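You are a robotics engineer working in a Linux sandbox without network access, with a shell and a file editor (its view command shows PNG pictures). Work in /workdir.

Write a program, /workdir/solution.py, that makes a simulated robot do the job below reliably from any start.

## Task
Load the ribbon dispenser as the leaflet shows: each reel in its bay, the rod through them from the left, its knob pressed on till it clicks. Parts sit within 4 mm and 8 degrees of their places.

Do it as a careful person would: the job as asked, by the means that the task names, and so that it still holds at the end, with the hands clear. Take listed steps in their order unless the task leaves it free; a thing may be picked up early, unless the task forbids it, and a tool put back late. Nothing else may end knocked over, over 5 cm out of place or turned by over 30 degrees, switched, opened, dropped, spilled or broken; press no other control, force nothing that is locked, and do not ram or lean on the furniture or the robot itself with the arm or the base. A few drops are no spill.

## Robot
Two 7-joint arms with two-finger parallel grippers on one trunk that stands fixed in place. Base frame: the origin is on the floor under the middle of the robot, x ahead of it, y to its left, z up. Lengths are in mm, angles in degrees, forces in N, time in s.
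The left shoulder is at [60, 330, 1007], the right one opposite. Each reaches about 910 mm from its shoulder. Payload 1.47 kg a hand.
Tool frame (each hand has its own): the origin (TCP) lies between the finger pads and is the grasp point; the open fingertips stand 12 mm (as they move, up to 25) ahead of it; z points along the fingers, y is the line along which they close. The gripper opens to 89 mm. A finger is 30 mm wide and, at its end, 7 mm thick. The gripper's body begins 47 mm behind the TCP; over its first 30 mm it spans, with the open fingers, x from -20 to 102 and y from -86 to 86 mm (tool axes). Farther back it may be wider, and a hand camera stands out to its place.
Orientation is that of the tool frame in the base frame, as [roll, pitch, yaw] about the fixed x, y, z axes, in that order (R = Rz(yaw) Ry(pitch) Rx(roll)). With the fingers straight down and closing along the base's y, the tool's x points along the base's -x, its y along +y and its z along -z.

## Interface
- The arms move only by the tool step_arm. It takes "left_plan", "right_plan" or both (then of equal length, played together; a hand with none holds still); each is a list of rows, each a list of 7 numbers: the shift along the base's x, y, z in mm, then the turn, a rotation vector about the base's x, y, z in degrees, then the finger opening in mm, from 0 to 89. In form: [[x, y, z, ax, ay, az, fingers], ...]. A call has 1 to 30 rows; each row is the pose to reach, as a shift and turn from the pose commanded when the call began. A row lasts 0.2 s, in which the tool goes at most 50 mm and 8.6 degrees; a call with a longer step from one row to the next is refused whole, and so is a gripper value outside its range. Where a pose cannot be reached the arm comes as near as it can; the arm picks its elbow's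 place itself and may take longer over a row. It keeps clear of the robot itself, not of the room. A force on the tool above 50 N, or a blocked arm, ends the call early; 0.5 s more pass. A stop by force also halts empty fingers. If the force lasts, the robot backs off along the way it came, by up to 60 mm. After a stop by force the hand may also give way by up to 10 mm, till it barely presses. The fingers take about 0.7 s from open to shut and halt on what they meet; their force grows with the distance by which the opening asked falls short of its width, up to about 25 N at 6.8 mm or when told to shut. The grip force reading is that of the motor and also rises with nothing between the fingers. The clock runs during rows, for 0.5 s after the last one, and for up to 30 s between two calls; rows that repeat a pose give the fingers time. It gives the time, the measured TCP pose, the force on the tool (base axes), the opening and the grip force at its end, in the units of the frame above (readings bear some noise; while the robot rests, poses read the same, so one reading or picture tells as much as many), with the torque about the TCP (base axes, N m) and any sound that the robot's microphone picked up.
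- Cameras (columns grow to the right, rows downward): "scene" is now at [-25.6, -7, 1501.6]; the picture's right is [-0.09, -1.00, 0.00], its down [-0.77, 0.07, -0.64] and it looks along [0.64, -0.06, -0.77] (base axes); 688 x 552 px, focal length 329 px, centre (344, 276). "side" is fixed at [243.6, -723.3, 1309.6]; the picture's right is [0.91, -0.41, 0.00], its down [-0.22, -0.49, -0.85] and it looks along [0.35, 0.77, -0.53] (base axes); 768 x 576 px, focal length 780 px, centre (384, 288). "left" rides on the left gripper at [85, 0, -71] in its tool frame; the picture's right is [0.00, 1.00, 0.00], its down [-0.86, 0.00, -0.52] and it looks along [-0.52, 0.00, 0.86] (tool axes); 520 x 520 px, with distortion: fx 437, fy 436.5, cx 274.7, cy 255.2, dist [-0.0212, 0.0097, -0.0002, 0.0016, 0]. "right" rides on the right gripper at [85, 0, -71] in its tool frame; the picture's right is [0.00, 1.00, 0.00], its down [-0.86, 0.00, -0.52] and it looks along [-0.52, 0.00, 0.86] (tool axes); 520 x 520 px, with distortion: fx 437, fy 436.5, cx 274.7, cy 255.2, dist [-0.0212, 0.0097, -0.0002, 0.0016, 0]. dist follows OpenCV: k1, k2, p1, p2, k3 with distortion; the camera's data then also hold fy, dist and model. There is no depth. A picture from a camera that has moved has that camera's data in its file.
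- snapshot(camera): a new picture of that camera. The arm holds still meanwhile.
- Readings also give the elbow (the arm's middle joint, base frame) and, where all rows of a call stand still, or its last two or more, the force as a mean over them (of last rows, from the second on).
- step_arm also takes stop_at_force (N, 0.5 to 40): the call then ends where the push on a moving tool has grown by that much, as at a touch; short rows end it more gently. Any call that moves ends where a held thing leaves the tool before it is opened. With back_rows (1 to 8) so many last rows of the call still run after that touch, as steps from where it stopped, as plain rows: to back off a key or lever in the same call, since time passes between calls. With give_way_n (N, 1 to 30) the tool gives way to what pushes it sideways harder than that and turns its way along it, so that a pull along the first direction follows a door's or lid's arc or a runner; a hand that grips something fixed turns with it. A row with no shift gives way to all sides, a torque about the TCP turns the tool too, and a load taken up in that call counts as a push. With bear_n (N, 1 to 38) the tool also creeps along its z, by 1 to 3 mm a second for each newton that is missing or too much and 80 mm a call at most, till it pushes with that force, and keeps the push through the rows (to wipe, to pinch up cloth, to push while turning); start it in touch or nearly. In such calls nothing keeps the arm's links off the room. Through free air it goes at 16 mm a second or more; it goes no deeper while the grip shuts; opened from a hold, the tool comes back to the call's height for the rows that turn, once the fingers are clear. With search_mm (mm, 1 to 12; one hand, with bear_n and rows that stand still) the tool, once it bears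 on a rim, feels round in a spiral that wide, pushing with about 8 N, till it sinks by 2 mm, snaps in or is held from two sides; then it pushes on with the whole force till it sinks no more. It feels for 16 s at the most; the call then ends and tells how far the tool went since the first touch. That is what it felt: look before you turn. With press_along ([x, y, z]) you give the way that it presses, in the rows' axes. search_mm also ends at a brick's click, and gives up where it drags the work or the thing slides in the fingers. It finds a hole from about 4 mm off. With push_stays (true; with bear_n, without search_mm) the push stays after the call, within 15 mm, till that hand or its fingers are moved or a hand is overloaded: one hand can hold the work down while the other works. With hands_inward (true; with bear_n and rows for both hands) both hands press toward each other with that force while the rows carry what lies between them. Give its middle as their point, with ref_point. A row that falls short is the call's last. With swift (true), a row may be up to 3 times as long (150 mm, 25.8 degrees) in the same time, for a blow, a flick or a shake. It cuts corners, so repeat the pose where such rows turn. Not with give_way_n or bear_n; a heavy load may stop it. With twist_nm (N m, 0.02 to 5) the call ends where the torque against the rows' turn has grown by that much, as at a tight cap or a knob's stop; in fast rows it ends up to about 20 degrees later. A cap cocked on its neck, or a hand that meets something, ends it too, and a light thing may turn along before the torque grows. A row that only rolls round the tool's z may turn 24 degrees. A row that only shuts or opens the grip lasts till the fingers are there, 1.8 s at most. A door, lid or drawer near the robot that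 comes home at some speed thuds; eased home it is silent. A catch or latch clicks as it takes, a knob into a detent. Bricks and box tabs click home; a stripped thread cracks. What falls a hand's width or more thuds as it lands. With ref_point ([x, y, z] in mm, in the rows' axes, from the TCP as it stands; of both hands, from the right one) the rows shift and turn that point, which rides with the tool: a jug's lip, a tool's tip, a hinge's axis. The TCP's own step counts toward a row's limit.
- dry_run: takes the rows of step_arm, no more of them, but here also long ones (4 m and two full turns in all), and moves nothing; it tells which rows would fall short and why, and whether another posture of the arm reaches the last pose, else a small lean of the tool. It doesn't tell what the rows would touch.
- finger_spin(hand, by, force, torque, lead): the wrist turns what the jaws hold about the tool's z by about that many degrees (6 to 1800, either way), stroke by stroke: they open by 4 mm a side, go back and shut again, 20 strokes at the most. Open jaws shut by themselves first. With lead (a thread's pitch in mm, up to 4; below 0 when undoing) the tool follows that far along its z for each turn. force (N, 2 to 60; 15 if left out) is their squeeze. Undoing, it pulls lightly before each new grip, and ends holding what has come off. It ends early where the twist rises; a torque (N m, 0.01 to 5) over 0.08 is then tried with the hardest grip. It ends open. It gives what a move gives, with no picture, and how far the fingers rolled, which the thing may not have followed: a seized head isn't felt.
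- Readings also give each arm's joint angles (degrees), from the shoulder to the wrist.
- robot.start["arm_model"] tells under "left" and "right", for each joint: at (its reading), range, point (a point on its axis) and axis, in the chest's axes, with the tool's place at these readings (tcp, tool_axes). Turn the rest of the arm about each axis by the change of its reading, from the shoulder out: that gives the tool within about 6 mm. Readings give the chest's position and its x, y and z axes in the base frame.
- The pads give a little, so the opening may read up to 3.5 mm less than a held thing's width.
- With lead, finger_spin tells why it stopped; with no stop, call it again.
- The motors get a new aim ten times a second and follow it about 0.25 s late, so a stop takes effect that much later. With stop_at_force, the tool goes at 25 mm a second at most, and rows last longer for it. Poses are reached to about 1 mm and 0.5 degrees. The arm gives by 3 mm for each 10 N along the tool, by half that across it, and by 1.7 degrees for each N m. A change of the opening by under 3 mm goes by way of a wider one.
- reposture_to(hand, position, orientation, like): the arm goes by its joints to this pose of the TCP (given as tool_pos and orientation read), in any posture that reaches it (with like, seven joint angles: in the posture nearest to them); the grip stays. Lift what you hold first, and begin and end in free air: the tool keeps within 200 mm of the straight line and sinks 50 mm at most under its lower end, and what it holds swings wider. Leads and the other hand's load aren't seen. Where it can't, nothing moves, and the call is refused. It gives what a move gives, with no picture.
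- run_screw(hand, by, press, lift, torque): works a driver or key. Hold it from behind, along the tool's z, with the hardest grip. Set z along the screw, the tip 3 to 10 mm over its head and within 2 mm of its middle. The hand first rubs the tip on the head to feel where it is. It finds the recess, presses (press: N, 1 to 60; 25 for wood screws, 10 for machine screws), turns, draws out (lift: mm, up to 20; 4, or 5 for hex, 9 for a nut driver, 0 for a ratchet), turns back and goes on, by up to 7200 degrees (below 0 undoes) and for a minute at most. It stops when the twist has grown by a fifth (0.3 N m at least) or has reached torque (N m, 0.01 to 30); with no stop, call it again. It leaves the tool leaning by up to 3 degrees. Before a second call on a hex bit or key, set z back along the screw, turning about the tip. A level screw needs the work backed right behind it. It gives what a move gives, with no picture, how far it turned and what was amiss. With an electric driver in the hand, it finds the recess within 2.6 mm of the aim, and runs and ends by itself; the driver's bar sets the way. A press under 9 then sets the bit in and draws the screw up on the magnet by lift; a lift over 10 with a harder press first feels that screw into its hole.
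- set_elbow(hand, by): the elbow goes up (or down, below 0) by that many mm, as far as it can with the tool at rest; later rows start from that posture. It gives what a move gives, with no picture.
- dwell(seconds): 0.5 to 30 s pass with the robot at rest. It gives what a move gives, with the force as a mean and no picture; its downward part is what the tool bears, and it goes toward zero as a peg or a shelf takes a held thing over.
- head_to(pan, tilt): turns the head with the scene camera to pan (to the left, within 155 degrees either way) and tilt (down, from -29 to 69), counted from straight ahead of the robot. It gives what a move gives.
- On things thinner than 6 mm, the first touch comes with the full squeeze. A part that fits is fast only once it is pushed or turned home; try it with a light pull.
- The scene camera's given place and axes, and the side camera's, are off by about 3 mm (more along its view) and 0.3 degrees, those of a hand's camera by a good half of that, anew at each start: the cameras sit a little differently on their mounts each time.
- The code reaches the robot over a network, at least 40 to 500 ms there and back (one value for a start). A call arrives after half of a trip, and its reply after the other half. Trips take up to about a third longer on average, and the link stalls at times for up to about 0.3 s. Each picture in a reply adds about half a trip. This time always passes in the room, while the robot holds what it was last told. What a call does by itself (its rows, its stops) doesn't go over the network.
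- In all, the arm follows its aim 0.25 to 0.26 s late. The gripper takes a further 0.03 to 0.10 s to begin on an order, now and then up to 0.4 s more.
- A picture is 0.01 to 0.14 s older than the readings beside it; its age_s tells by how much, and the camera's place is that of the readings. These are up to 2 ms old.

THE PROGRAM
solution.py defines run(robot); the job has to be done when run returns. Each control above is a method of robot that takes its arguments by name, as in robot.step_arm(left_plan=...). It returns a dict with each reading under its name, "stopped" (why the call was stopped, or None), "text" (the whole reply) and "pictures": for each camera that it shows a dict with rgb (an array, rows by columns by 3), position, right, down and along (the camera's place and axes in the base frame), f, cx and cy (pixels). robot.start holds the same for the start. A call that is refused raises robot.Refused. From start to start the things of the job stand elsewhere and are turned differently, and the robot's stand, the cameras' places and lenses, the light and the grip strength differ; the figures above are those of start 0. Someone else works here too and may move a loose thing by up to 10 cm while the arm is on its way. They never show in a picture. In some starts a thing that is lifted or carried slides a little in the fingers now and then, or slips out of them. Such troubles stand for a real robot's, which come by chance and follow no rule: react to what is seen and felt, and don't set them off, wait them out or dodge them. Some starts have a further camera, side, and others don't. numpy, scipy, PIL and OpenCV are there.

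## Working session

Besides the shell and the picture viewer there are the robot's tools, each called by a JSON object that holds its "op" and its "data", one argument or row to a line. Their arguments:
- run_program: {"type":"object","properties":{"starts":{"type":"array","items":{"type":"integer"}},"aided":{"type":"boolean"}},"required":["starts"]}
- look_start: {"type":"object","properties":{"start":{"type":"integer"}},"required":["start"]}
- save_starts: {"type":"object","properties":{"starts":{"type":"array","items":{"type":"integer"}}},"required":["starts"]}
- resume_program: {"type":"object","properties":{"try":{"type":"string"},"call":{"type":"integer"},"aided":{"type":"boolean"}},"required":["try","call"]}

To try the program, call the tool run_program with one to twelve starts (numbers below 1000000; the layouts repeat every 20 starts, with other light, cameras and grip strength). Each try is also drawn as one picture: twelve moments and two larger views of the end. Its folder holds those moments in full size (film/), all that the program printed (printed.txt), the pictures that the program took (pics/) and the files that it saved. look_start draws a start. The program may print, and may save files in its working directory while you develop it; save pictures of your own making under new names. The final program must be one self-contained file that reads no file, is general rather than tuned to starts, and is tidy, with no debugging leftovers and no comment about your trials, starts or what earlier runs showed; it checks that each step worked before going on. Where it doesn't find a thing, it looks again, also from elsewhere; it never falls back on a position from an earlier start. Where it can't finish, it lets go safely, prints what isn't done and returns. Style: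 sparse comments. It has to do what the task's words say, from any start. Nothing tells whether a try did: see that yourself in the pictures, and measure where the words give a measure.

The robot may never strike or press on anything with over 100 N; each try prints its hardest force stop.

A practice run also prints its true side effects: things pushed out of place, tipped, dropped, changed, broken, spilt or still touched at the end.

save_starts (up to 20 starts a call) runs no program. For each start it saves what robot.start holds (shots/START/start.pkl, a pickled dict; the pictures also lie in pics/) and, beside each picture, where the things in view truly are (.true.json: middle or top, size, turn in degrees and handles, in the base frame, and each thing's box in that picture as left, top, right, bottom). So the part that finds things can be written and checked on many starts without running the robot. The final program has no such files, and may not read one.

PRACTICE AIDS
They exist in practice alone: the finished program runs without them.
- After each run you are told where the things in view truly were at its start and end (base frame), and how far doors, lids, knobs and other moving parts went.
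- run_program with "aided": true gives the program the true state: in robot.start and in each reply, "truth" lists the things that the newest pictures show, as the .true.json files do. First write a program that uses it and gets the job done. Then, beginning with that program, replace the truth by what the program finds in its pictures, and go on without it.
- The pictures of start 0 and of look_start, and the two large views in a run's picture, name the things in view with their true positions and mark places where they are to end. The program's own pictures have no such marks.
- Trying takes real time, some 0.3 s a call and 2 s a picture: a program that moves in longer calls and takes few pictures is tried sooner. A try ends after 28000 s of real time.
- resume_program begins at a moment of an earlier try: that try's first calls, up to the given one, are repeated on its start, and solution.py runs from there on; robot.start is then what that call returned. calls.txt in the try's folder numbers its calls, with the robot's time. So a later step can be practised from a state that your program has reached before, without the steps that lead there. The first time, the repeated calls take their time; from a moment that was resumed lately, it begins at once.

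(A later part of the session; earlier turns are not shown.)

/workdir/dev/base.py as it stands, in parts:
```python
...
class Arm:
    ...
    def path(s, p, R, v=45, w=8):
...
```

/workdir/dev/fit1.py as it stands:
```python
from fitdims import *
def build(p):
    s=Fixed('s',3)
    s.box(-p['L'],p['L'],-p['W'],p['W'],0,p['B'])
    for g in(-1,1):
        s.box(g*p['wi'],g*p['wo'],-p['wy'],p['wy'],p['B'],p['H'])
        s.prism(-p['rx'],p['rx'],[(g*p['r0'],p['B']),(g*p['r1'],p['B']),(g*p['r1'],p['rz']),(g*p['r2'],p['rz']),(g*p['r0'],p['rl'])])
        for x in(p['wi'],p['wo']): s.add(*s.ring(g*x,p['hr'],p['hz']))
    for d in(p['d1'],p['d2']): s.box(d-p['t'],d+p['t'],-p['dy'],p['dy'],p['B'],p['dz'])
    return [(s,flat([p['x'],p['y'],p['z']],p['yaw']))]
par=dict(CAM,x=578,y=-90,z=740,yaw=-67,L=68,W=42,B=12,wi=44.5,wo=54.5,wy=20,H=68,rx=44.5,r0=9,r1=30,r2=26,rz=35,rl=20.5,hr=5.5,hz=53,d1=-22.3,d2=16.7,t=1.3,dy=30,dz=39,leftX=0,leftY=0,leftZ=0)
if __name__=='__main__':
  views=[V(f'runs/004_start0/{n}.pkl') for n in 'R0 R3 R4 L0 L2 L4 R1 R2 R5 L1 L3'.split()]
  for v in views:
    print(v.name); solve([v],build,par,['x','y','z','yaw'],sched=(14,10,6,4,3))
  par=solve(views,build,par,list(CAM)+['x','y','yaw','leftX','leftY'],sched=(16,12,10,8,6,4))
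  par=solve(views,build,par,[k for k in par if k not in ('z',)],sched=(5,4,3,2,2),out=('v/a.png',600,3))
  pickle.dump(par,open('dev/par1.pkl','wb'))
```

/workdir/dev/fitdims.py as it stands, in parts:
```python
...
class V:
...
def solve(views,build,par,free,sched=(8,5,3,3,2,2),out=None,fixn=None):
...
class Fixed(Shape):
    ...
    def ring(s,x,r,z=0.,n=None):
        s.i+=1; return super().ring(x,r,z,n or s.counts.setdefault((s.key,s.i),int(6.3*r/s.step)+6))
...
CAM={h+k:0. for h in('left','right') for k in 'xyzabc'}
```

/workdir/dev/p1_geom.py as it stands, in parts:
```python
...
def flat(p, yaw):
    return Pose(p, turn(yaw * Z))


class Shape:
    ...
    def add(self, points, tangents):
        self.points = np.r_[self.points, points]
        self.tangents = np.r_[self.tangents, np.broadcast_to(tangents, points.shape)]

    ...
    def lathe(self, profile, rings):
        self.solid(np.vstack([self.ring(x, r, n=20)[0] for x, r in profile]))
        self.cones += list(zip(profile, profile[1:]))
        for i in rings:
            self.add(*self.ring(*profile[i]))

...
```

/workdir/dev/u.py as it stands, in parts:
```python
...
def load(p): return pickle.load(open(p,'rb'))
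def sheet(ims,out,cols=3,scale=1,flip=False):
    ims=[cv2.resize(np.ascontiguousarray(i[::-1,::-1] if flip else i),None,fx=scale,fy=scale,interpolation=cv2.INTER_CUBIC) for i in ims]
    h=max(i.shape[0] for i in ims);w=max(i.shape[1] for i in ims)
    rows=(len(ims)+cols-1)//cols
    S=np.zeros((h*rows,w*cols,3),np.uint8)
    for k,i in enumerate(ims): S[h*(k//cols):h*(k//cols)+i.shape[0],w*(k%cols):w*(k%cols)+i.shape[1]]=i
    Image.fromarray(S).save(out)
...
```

{"op": "run_program", "data": {
  "starts": [0],
  "aided": true
}}

```text
start 0: the program ran to its end; ended at 214 s after 164 calls; force stops 0; side effects: dispenser rod is still touched; picture: runs/006_start0/film.png
truly, at the start (base frame, mm): ribbon dispenser stand middle [578.0, -90.0, 774.0], turned -67.0 degrees; satin ribbon reel middle [588.0, -284.0, 777.0], turned -146.0 degrees; satin ribbon reel middle [531.0, -323.0, 777.0], turned -146.0 degrees; satin ribbon reel middle [635.0, -252.0, 777.0], turned -146.0 degrees; dispenser rod middle [549.0, 133.0, 766.0], turned -70.0 degrees; rod knob middle [592.0, 78.0, 764.0], turned 75.0 degrees; rod rest middle [575.0, 123.0, 753.0], turned -103.0 degrees; spool cradle middle [578.0, -291.0, 752.0], turned 34.0 degrees; letter peg middle [475.0, 380.0, 767.0], turned -90.0 degrees; letter peg middle [420.0, 380.0, 767.0], turned -90.0 degrees; letter peg middle [530.0, 380.0, 767.0], turned -90.0 degrees; letter rack middle [475.0, 380.0, 750.0], turned -90.0 degrees
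truly, at the end (base frame, mm): ribbon dispenser stand middle [562.0, -55.0, 774.0], turned -90.0 degrees; satin ribbon reel middle [561.0, -40.0, 790.0], turned 106.0 degrees; satin ribbon reel middle [564.0, -72.0, 807.0], turned 76.0 degrees; satin ribbon reel middle [570.0, -154.0, 753.0], turned 102.0 degrees; dispenser rod middle [570.0, 60.0, 803.0], turned -120.0 degrees; rod knob middle [527.0, -208.0, 751.0], turned 0.0 degrees; rod rest middle [575.0, 124.0, 753.0], turned -103.0 degrees; letter peg middle [530.0, 380.0, 767.0], turned -90.0 degrees; letter peg middle [475.0, 380.0, 767.0], turned -90.0 degrees; letter rack middle [475.0, 380.0, 750.0], turned -90.0 degrees; letter peg middle [420.0, 380.0, 767.0], turned -90.0 degrees; leaflet middle [794.0, -145.0, 873.0], turned -90.0 degrees; spool cradle middle [578.0, -291.0, 752.0], turned 35.0 degrees; stamp handle middle [575.0, 565.0, 790.0], turned -90.0 degrees; handle rest middle [575.0, 565.0, 749.0], turned -90.0 degrees; peg holder middle [475.0, 565.0, 758.0], turned -90.0 degrees
home [-11.64 -25.76   0.   128.03  -0.    77.74 -71.65] 0.019640717860409333
home [-11.61 -25.78   0.   128.04  -0.    77.74 -71.61] 0.019452021006057526
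```

```bash
cd /workdir; cat runs/006_start0/log.txt | sed -e 's/  */ /g' -e 's/M \[[^]]*\]//' -e 's/stopped in row/SR/' | cut -c1-210 | awk '{k=$2 $3 $4 $5 $6 $7; print}' | head -100
```

```text
2.4 left to [ 400. 400. 1050.] err [-0.4 0.5 -0.1] [ 0.1 -0.2 0.1] F [0.3, -0.5, -0.3]  gap 89.0 0.1 J [-12, -26, 0, 128, 0, 78, -72] 
4.9 right to [ 400. -400. 1050.] err [-0.1 -0.3 0.2] [-0. -0. 0.] F [0.0, 0.1, 0.9]  gap 88.5 0.1 J [-13, -26, 1, 128, 0, 78, -72] 
7.8 right to [578.2 -89.9 880. ] err [ 1.3 1.8 -1. ] [-0.1 -0. -0.1] F [0.34, 0.23, -0.5]  gap 88.5 0.0 J [9, 26, 18, 99, -10, 57, -82] 
9.4 right to [578.2 -89.9 782. ] err [ 0. 1.3 -1.4] [0.2 0.2 0.2] F [0.25, -0.22, -0.63]  gap 88.5 0.0 J [10, 34, 16, 103, -13, 44, -80] 
13.5 right to [578.2 -89.9 782. ] err [-0.1 0.4 0.5] [-0.1 0.1 0.1] F [-0.3, -0.7, -0.8]  gap 88.5 0.0 J [10, 34, 16, 103, -13, 45, -80] 
16.4 right to [578.1 -89.5 782.5] err [-0.4 -0.3 -0.2] [0. 0. 0.] F [-0.7, -0.2, 0.48]  gap 60.5 24.9 J [10, 34, 16, 103, -13, 44, -80] 
19.7 right to [578.2 -89.9 800. ] err [-0.3 0.5 1.3] [-0.1 -0. 0. ] F [-0.13, 0.07, -4.06]  gap 60.5 24.8 J [10, 32, 17, 103, -12, 47, -80] 
weight
22.1 right to [577.9 -89.4 801.3] err [ 0. -0.1 -0.1] [0. 0. 0.] F [-0.2, -0.08, -4.08]  gap 60.5 25.2 J [10, 32, 17, 103, -12, 47, -80] 
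23.8 right to [570. -80. 800.] err [-0.1 -1. 0.1] [ 0.2 -0.3 -0.1] F [0.01, -0.34, -4.24]  gap 60.5 24.9 J [14, 31, 13, 105, -9, 45, -58] 
25.0 right to [570. -80. 786.] err [ 0.5 -0.8 0. ] [-0.2 0.2 -0.1] F [0.47, 0.24, -4.66]  gap 60.5 24.5 J [15, 33, 13, 104, -10, 44, -57] 
29.1 right to [570. -80. 786.] err [-0.4 0. -0.5] [-0.2 -0.2 -0.1] F [0.6, 0.6, -3.4]  gap 60.5 25.5 J [15, 33, 13, 104, -10, 44, -57] 
30.6 right to [570. -80. 778.] err [ 1.3 -0.6 4.7] [ 0.1 0.3 -0. ] F [0.2, 0.8, -2.8]  gap 60.5 24.4 J [15, 33, 13, 104, -10, 44, -57] SR 5 (right hand): the force on the tool changed by as much as was asked; t
32.7 right to [571.3 -80.6 782.7] err [0. 0. 0.] [0. 0. 0.] F [-0.01, -0.14, -0.23]  gap 88.9 0.1 J [15, 33, 13, 104, -10, 44, -57] 
34.3 right to [570. -80. 880.] err [-0.3 -1.7 1.1] [0. 0. 0.] F [-0.02, 0.09, 0.4]  gap 88.9 0.1 J [13, 24, 15, 100, -7, 56, -59] 
35.5 right to [570. -46. 895.8] err [ 0. 1.2 -1.3] [-0.1 0.2 -0.1] F [0.0, 0.09, 0.4]  gap 88.9 0.0 J [16, 26, 16, 95, -8, 60, -56] 
(array([571., -81., 774.]), -90.0)
39.3 right to [ 588. -284. 887.] err [ 0. -1.6 0.1] [-0. -0.1 0.2] F [0.17, -0.16, -0.04]  gap 74.7 0.0 J [3, 16, 2, 110, -1, 54, -29] 
40.9 right to [ 588. -284. 793.] err [ 0.7 3.4 -0.8] [-0.1 0.1 -0.3] F [0.12, -0.05, -0.52]  gap 74.7 0.1 J [4, 26, 2, 114, -1, 41, -28] 
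45.1 right to [ 588. -284. 793.] err [0. 0.3 0.3] [-0.1 0.1 0.2] F [-0.2, -0.3, 0.6]  gap 74.7 0.1 J [4, 25, 2, 114, -1, 41, -28] 
47.5 right to [ 588. -283.7 793.3] err [-0.6 -0.1 -0.8] [ 0. -0. -0.4] F [-0.02, -0.25, -0.08]  gap 54.0 25.0 J [4, 25, 2, 114, -1, 41, -28] 
49.8 right to [ 588. -284. 867.] err [-1.4 -0.6 0. ] [0. 0. 0.] F [-0.35, -0.08, 0.05]  gap 54.0 25.1 J [3, 18, 2, 112, -1, 51, -28] 
52.4 right to [570. -45.4 857. ] err [ 1.1 0.3 -0.5] [0.3 0. 0.2] F [0.22, 0.39, -0.05]  gap 54.0 24.9 J [15, 29, 16, 97, -10, 55, -55] 
54.9 right to [570. -45.4 837. ] err [ 3. 1.2 12.3] [ 0.6 -0.4 0.1] F [-3.98, -3.74, 15.82]  gap 54.0 25.2 J [15, 30, 16, 98, -10, 53, -55] 
59.1 right to [570. -45.4 837. ] err [-2.4 -0.9 -1.5] [-0.2 0.4 -0.1] F [7.9, -6.4, 18.7]  gap 52.7 23.2 J [16, 31, 16, 98, -10, 53, -54] 
61.6 right to [570. -45.4 802. ] err [-3.5 -2.6 30.1] [-0.1 0. 0. ] F [0.9, 0.1, -0.1]  gap 52.7 22.0 J [16, 31, 16, 99, -10, 53, -54] SR 3 (right hand): the force on the tool changed by as much as was asked; t
63.4 right to [566.5 -48. 832.1] err [0. 0.1 0.3] [0. 0. 0.] F [-0.17, -0.01, -0.29]  gap 52.7 22.6 J [16, 31, 16, 99, -10, 53, -54] 
66.5 right to [566.5 -47.8 832.4] err [ 0. -0.1 0. ] [0. 0. 0.] F [-0.07, -0.09, 0.03]  gap 74.8 0.0 J [16, 31, 16, 99, -10, 53, -54] 
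68.0 right to [570. -45.4 892. ] err [0.1 3.7 0.1] [0. 0. 0.] F [-0.36, 0.06, 0.36]  gap 74.8 0.1 J [16, 28, 17, 93, -9, 61, -55] 
[([567.0, -76.0, 774.0], -89.0), ([566.0, -64.0, 791.0], 103.0), ([531.0, -323.0, 777.0], 124.0), ([635.0, -252.0, 777.0], 124.0)]
71.7 right to [ 531. -323. 887.] err [-4. -5. 2.3] [0.2 0.1 0.2] F [-0.17, -0.36, 0.04]  gap 74.8 0.1 J [-2, 5, 2, 124, 0, 51, -34] 
73.4 right to [ 531. -323. 793.] err [ 2.4 0.3 -0.5] [ 0.1 0.1 -0.2] F [0.44, 0.12, -0.12]  gap 74.8 0.0 J [-1, 17, 2, 128, -1, 36, -32] 
77.5 right to [ 531. -323. 793.] err [ 0.3 -0.6 -0.5] [ 0.1 -0. 0.3] F [0.0, 0.0, 0.1]  gap 74.8 0.1 J [-1, 16, 2, 128, -1, 36, -33] 
80.0 right to [ 531.3 -323.6 792.5] err [0.8 0.2 0. ] [-0.4 -0. -0. ] F [-0.26, 0.44, 0.38]  gap 53.6 24.9 J [-1, 17, 2, 128, -1, 36, -32] 
82.2 right to [ 531. -323. 867.] err [-1.7 0.9 -0.9] [-0.1 -0.2 -0.1] F [-0.56, -0.1, -0.01]  gap 53.6 24.8 J [-1, 7, 2, 126, -1, 47, -33] 
84.6 right to [570. -76. 857.] err [ 1.7 -1. 2.3] [ 0. 0.2 -0.3] F [0.01, 0.42, -0.27]  gap 53.6 24.6 J [12, 27, 16, 101, -9, 54, -58] 
87.2 right to [570. -76. 837.] err [ 0.6 -0.2 4.2] [ 0. -0. 0.1] F [-1.59, -1.49, 9.1]  gap 53.6 24.6 J [12, 28, 16, 102, -10, 51, -57] 
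91.4 right to [570. -76. 837.] err [ 1.2 -0.8 0.3] [ 0.1 -0.5 -0.1] F [-1.0, -6.5, 19.1]  gap 53.6 24.9 J [12, 28, 16, 103, -10, 50, -57] 
93.8 right to [570. -76. 802.] err [ 1.5 -1.8 33.1] [-0. -0.1 -0.1] F [-0.2, 0.1, 0.2]  gap 53.0 22.2 J [12, 28, 16, 103, -10, 50, -57] SR 3 (right hand): the force on the tool changed by as much as was asked; 
95.7 right to [571.5 -77.8 835.1] err [0. 0.2 0.5] [ 0.1 -0. -0. ] F [0.0, -0.11, -0.09]  gap 53.0 22.6 J [12, 28, 16, 103, -10, 50, -57] 
98.8 right to [571.5 -77.6 835.6] err [0. 0. 0.] [0. 0. 0.] F [0.1, 0.04, -0.09]  gap 75.0 0.0 J [12, 28, 16, 103, -10, 50, -57] 
100.2 right to [570. -76. 892.] err [ 0.4 -0.2 0. ] [-0. -0.1 -0. ] F [-0.1, 0.12, 0.44]  gap 75.0 0.1 J [12, 24, 17, 100, -8, 57, -58] 
[([567.0, -76.0, 774.0], -89.0), ([567.0, -61.0, 789.0], 112.0), ([572.0, -93.0, 807.0], 78.0), ([635.0, -252.0, 777.0], 125.0)]
104.0 right to [ 635. -252. 887.] err [-0.9 -1.4 -0.8] [-0.2 -0. 0. ] F [0.25, -0.43, 0.2]  gap 75.0 0.1 J [4, 25, 4, 97, -2, 58, -25] 
105.6 right to [ 635. -252. 793.] err [0.8 4.8 1.7] [0.3 0.1 0. ] F [0.36, -0.03, -0.57]  gap 75.0 0.0 J [5, 34, 4, 100, -3, 46, -24] 
109.9 right to [ 635. -252. 793.] err [-0.4 0.2 -0.3] [-0.3 0.1 0. ] F [-0.9, 0.6, 0.3]  gap 75.0 0.1 J [5, 33, 4, 101, -3, 46, -24] 
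112.5 right to [ 634.6 -251.8 792.7] err [ 0.3 0.2 -0.2] [ 0.1 0.1 -0. ] F [0.08, -0.08, 0.03]  gap 54.1 24.8 J [5, 33, 4, 101, -3, 46, -24] 
114.7 right to [ 635. -252. 867.] err [ 0.1 3. -4. ] [0. 0. 0.] F [0.05, -0.11, -0.06]  gap 54.1 24.4 J [5, 27, 4, 98, -2, 55, -24] 
117.3 right to [ 570. -110.6 857. ] err [ 1. -7.3 4.1] [-0.1 0. -0.1] F [0.28, -3.61, 1.75]  gap 54.1 25.2 J [8, 23, 17, 106, -8, 52, -62] 
119.9 right to [ 570. -110.6 837. ] err [ 2.6 0.1 10.3] [ 0.1 -0.5 -0.2] F [1.83, -7.62, 13.82]  gap 53.7 24.1 J [8, 25, 17, 106, -9, 50, -60] 
124.0 right to [ 570. -110.6 837. ] err [0.5 0.2 0.1] [-0.1 0.1 -0. ] F [8.2, -7.3, 25.0]  gap 52.5 23.0 J [8, 26, 17, 106, -10, 50, -60] 
126.6 right to [ 570. -110.6 802. ] err [-0.6 1.5 31.1] [-0. 0.1 0.1] F [-0.4, -0.2, 0.0]  gap 52.5 21.7 J [9, 26, 17, 106, -10, 49, -60] SR 3 (right hand): the force on the tool changed by as much as was asked
128.4 right to [ 569.4 -109.1 833.1] err [ 0.1 -0.1 0.2] [ 0. -0.1 0. ] F [0.1, -0.06, -0.25]  gap 52.5 21.3 J [9, 26, 17, 106, -10, 49, -60] 
131.8 right to [ 569.5 -109.2 833.3] err [0. 0. 0.] [0. 0. 0.] F [-0.18, -0.18, 0.13]  gap 74.4 0.1 J [9, 26, 17, 106, -10, 49, -60] 
133.2 right to [ 570. -110.6 892. ] err [ 1.8 -0.1 -1.1] [0. 0. 0.] F [-0.32, -0.43, -0.18]  gap 74.4 0.0 J [8, 22, 18, 103, -8, 57, -62] 
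[([562.0, -55.0, 774.0], -90.0), ([561.0, -40.0, 790.0], 106.0), ([564.0, -72.0, 807.0], 76.0), ([570.0, -154.0, 753.0], 102.0)]
142.4 right to [ 546. -104. 905.8] err [0.3 0.5 0.5] [-0.1 0.1 0. ] F [0.03, 0.12, 0.12]  gap 74.4 0.0 J [34, 16, -10, 107, 3, 57, 158] 
146.0 right to [ 570. -114. 905.8] err [ 0.9 -1.1 1.4] [ 0. 0.1 -0.1] F [-0.01, 0.11, -0.27]  gap 74.4 0.1 J [27, 19, -5, 102, 2, 59, 112] 
149.6 right to [ 450. -350. 950.] err [-0.7 -0.2 -2.1] [0.1 0. 0.3] F [-0.43, -0.69, -0.06]  gap 74.4 0.0 J [14, -14, -16, 135, -4, 59, 90] 
152.6 left to [591.9 77.7 873.7] err [ 2.2 -1.1 -2.9] [ 0.1 -0.1 -0. ] F [0.3, -0.08, -0.06]  gap 50.1 0.1 J [11, 30, 18, 94, -10, 58, -71] 
154.0 left to [591.9 77.7 783.7] err [-0.8 0.5 0.7] [ 0.1 -0.1 -0. ] F [0.28, -0.27, -0.39]  gap 50.1 0.0 J [12, 37, 16, 99, -13, 46, -69] 
158.2 left to [591.9 77.7 783.7] err [-0.1 -0.6 0.5] [-0.2 0.1 -0. ] F [-0.5, -0.1, 0.4]  gap 50.1 0.1 J [11, 37, 16, 98, -13, 47, -69] 
160.7 left to [591.8 77.1 784.2] err [-0.4 0.3 0. ] [0. 0. 0.] F [0.22, -0.09, 0.23]  gap 22.0 25.1 J [11, 37, 16, 98, -13, 47, -69] 
163.1 left to [591.9 77.7 883.7] err [ 0.3 -1.2 0.7] [0. 0. 0.] F [-0.3, 0.05, -0.02]  gap 22.0 24.2 J [10, 28, 19, 94, -10, 59, -71] 
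167.2 left to [ 530. -210. 881.] err [-0.2 3.2 -1.2] [0.1 0. 0.1] F [0.16, 0.0, 0.12]  gap 22.0 24.6 J [45, 68, 15, 25, -14, 87, -38] 
169.1 left to [ 530. -210. 781.] err [ 0.4 -4.9 1.6] [-0.1 -0.1 -0. ] F [0.33, 0.06, -0.26]  gap 22.0 24.8 J [46, 71, 11, 36, -11, 73, -37] 
171.5 left to [ 530. -210. 766.] err [0.4 1.4 5.2] [0.1 0.1 0. ] F [-0.1, 0.7, 0.0]  gap 22.0 24.9 J [44, 69, 11, 42, -11, 70, -37] SR 9 (left hand): the force on the tool changed by as much as was asked; the c
173.3 left to [ 530.4 -208.6 771.2] err [ 0. -0.1 0. ] [0. 0. 0.] F [0.17, 0.03, -0.06]  gap 50.0 0.1 J [44, 69, 11, 42, -11, 70, -37] 
176.2 left to [ 530. -210. 881.] err [-1.3 1.1 0.9] [-0.1 -0.4 0.1] F [0.29, -0.03, -0.05]  gap 50.0 0.1 J [42, 71, 35, 23, -33, 90, -34] 
(array([ 527., -208., 751.]), 0.0)
180.7 left to [565.1 204.9 890.1] err [-0.5 -0.7 2.1] [ 0.4 0.2 -0.2] F [0.03, 0.3, 0.14]  gap 50.0 0.1 J [-40, 24, 52, 111, 1, 55, -94] 
182.4 left to [565.1 204.9 780.1] err [ 2.1 -0.6 -1.7] [-0.2 0. -0.3] F [0.35, -0.01, -0.47]  gap 50.0 0.0 J [-33, 37, 43, 115, -6, 40, -94] 
186.7 left to [565.1 204.9 780.1] err [-0.3 0. 0.3] [0.1 0.1 0.2] F [0.5, 0.2, 0.9]  gap 50.0 0.0 J [-33, 36, 44, 115, -6, 40, -93] 
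189.1 left to [564.8 204.9 780.4] err [0. 0. 0.1] [0. 0. 0.] F [0.02, 0.01, 0.22]  gap 21.9 25.8 J [-33, 36, 44, 116, -6, 40, -93] 
191.4 left to [565.1 204.9 850.1] err [ 1.2 1. -0.8] [0. 0. 0.] F [-0.11, 0.01, -0.23]  gap 21.9 25.0 J [-38, 28, 49, 114, -1, 49, -94] 
194.2 left to [570. 136.5 836.1] err [ 1.4 -4.7 1.5] [-0. -0.3 -0.3] F [0.34, -0.45, -0.53]  gap 21.9 25.1 J [-27, 29, 45, 115, -1, 38, -75] 
195.4 left to [570. 131.5 806.1] err [-0.5 1.9 0.7] [-0.2 0.1 0.3] F [0.38, -0.2, 0.32]  gap 21.9 24.9 J [-25, 32, 43, 116, -3, 34, -75] 
199.6 left to [570. 131.5 806.1] err [-0.2 0.5 1. ] [-0.2 -0.3 0.1] F [0.2, 0.0, -1.1]  gap 21.5 24.5 J [-25, 32, 43, 116, -3, 34, -75] 
209.3 right to [532.1 6.9 883.9] err [ 0.8 -0.8 1.3] [ 0.4 -0.5 -0.1] F [-0.76, -5.07, 3.46]  gap 74.0 0.1 J [34, 22, 6, 104, -22, 50, -96] 
212.2 right to [491.4 13.6 879.1] err [-0.9 3. -1.5] [-0.4 0.7 -0. ] F [-0.3, -0.01, -0.12]  gap 74.4 0.0 J [43, 16, 4, 117, -43, 44, -82] 
[('ribbon dispenser stand', [562.0, -55.0, 774.0], -90.0, 0), ('satin ribbon reel', [561.0, -40.0, 790.0], 106.0, 50), ('satin ribbon reel', [564.0, -72.0, 807.0], 76.0, 40), ('satin ribbon reel', [570.0, -154.
```

```bash
cd /workdir; python3 - <<'E'
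import sys; sys.path.insert(0,'dev')
from u import *
sheet([load(f'runs/006_start0/{n}.pkl')['pic']['rgb'] for n in 'st_held hover0 hover1 hover2 full1 knob_heldL rod_held rod_obs2'.split()],'v/a.png',4,0.9)
E
```

```text
(no output)
```

View /workdir/v/a.png

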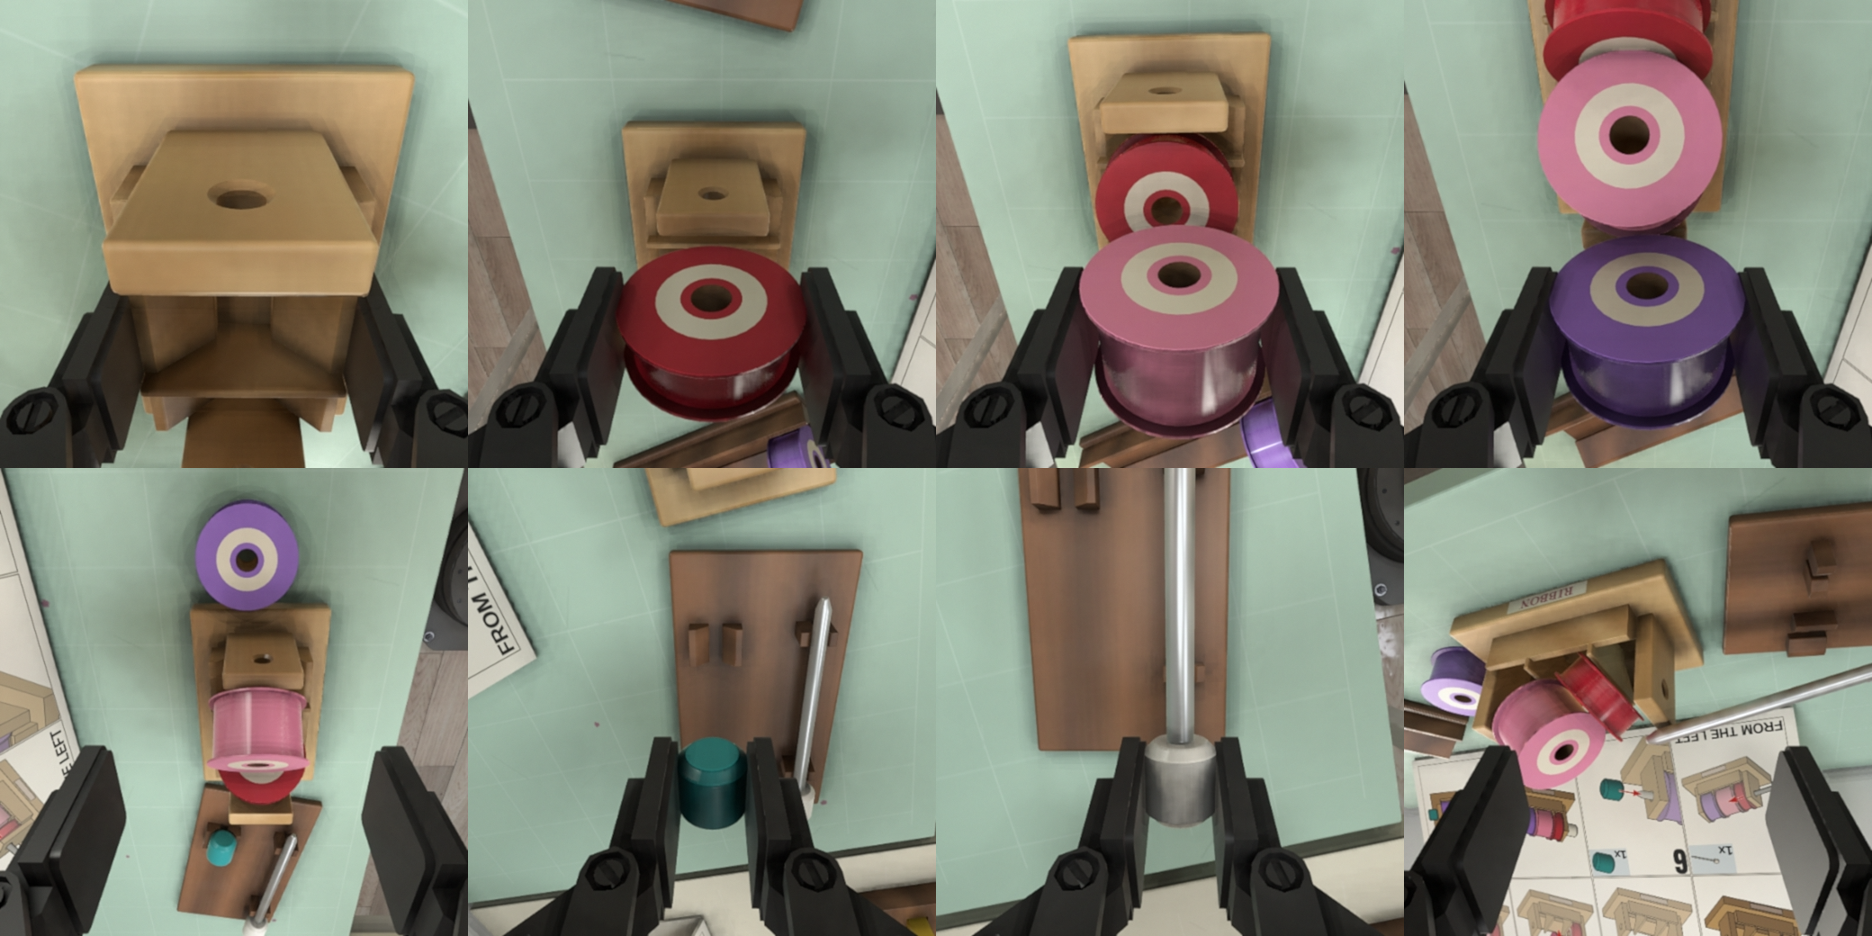

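```bash
cd /workdir; cat > dev/fit4.py <<'E'
import fitdims, sys
from fitdims import *
G=float(sys.argv[1])
def feat(rgb):
    f=((rgb.astype(np.float32)/128)**G)/G; l=f.mean(2)
    return cv2.GaussianBlur(np.dstack([l,1.5*(f[...,0]-f[...,1]),1.2*(f[...,2]-(f[...,0]+f[...,1])/2)]),(0,0),.5)
fitdims.feat=feat
from fit1 import build
par=load('dev/par2.pkl'); par.update(leftX=0,leftY=0,leftZ=0,H=67.7,B=13,rz=35.6,dz=41.9,hz=52,rl=21.8)
views=[V(f'runs/004_start0/{n}.pkl') for n in 'L3 R2 R5 L2 R4 R1 R0 R3 L0 L4 L1'.split()]
par=solve(views,build,par,[k for k in par if k not in ('z','H','leftX','leftY','leftZ')],sched=(4,3,2,2))
cam={k:par[k] for k in CAM}
def reel(key,w,p):
    s=Fixed(key,2.5); h=w/2+p['dw']
    for g in(-1,1):
        s.lathe(sorted([(g*h,p['R']),(g*(h-1.5),p['R'])]),[0 if g<0 else 1])
        for r in('l0','l1','bore'): s.add(*s.ring(g*h,p[r]))
    s.lathe([(-h+1.5,p['r']),(h-1.5,p['r'])],[])
    return s
def build(p): return [(reel(k,w,p),flat([p[k+'x'],p[k+'y'],p[k+'z']],p[k+'yaw'])) for k,w in(('p',34),('r',18),('v',26))]
par=dict(cam,px=531,py=-323,pz=777,pyaw=34,rx=587.4,ry=-284.6,rz=777,ryaw=34,vx=635,vy=-252.3,vz=777,vyaw=34,dw=0,R=27,r=24.5,l0=8.5,l1=16.2,bore=5.5)
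views=[V(f'runs/004_start0/cr{n}.pkl') for n in (0,1,2,3,4)]
par=solve(views,build,par,[k for k in par if k not in CAM],sched=(4,3,2,2))
def build(p):
    s=Fixed('rod',2); 
    s.lathe([(-p['hl'],p['hr2']),(-p['hl']+p['hc'],p['hr']),(-p['hc'],p['hr']),(0,p['hr2'])],[0,1,2,3])
    s.lathe([(0,p['sr']),(p['sl']-p['tl'],p['sr']),(p['sl'],p['tr'])],[2])
    k=Fixed('knob',1.5)
    k.lathe([(-p['kl'],p['kr2']),(-p['kl']+p['kc'],p['kr']),(p['kl']-p['kc'],p['kr']),(p['kl'],p['kr2'])],[0,1,2,3])
    k.add(*k.ring(p['kl'],p['kh']))
    return [(s,flat([p['x'],p['y'],p['z']],p['yaw'])),(k,flat([p['kx'],p['ky'],p['kz']],p['kyaw']))]
par=dict(cam,x=560.1,y=183.3,z=766,yaw=-102.7,hl=24,hr=11,hr2=8,hc=3,sr=4,sl=126,tl=7,tr=1.8,kx=592,ky=77.7,kz=763.6,kyaw=77,kl=12,kr=11,kr2=8,kc=3,kh=5)
views=[V(f'runs/004_start0/kn{n}.pkl') for n in (0,1,2,4,3)]
par=solve(views,build,par,[k for k in par if k not in CAM],sched=(4,3,2,2))
E
(python3 dev/fit4.py 1 | grep '{' | tr -d "'" > /tmp/o1 &  python3 dev/fit4.py 2.2 | grep '{' | tr -d "'" > /tmp/o2; wait); cat /tmp/o1 /tmp/o2
python3 - <<'E'
import sys; sys.path.insert(0,'/workdir/dev')
from u import *
ims=[load('/workdir/runs/004_start0/scene0.pkl')['pic']['rgb'][130:330,230:490]]
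sheet(ims,'/workdir/v/a.png',1,5)
E
```

```text
{leftx: 1.31, lefty: -0.76, leftz: -5.16, lefta: -0.06, leftb: -0.09, leftc: -0.05, rightx: 0.79, righty: 1.35, rightz: -3.1, righta: -0.14, rightb: 0.07, rightc: -0.06, x: 578.4, y: -89.97, yaw: -67.08, L: 68.84, W: 42.45, B: 12.55, wi: 45.04, wo: 54.75, wy: 19.85, rx: 44.68, r0: 9.27, r1: 30.31, r2: 26.28, rz: 35.15, rl: 21.04, hr: 5.8, hz: 51.69, d1: -23.46, d2: 15.5, t: 1.44, dy: 30.08, dz: 41.52}
{px: 530.02, py: -323.75, pz: 776.63, pyaw: 34.16, rx: 587.86, ry: -284.43, rz: 776.96, ryaw: 34.1, vx: 635.57, vy: -251.93, vz: 776.89, vyaw: 34.21, dw: 0.23, R: 27.24, r: 24.42, l0: 8.76, l1: 16.22, bore: 5.65}
{x: 559.92, y: 183.92, z: 767.0, yaw: -102.72, hl: 24.63, hr: 11.14, hr2: 7.54, hc: 3.01, sr: 4.07, sl: 127.03, tl: 5.51, tr: 1.97, kx: 591.95, ky: 77.52, kz: 763.95, kyaw: 77.33, kl: 12.13, kr: 11.19, kr2: 8.16, kc: 3.1, kh: 5.47}
{leftx: 1.13, lefty: -0.31, leftz: -4.18, lefta: 0.04, leftb: -0.04, leftc: -0.11, rightx: 0.65, righty: 1.68, rightz: -2.06, righta: -0.07, rightb: 0.11, rightc: -0.12, x: 578.42, y: -89.98, yaw: -66.99, L: 68.38, W: 42.16, B: 12.84, wi: 44.87, wo: 54.5, wy: 19.78, rx: 44.47, r0: 9.37, r1: 30.16, r2: 26.21, rz: 35.25, rl: 21.07, hr: 5.89, hz: 51.79, d1: -23.35, d2: 15.38, t: 1.32, dy: 29.99, dz: 41.62}
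{px: 530.29, py: -323.68, pz: 776.81, pyaw: 34.26, rx: 587.82, ry: -284.41, rz: 776.89, ryaw: 34.28, vx: 635.29, vy: -252.05, vz: 776.96, vyaw: 34.29, dw: 0.14, R: 27.22, r: 24.12, l0: 8.92, l1: 15.89, bore: 5.82}
{x: 559.96, y: 183.85, z: 766.87, yaw: -102.64, hl: 24.17, hr: 10.91, hr2: 7.74, hc: 2.52, sr: 3.95, sl: 127.23, tl: 6.38, tr: 1.78, kx: 591.93, ky: 77.6, kz: 764.23, kyaw: 77.49, kl: 11.95, kr: 11.03, kr2: 8.08, kc: 2.88, kh: 5.06}
```

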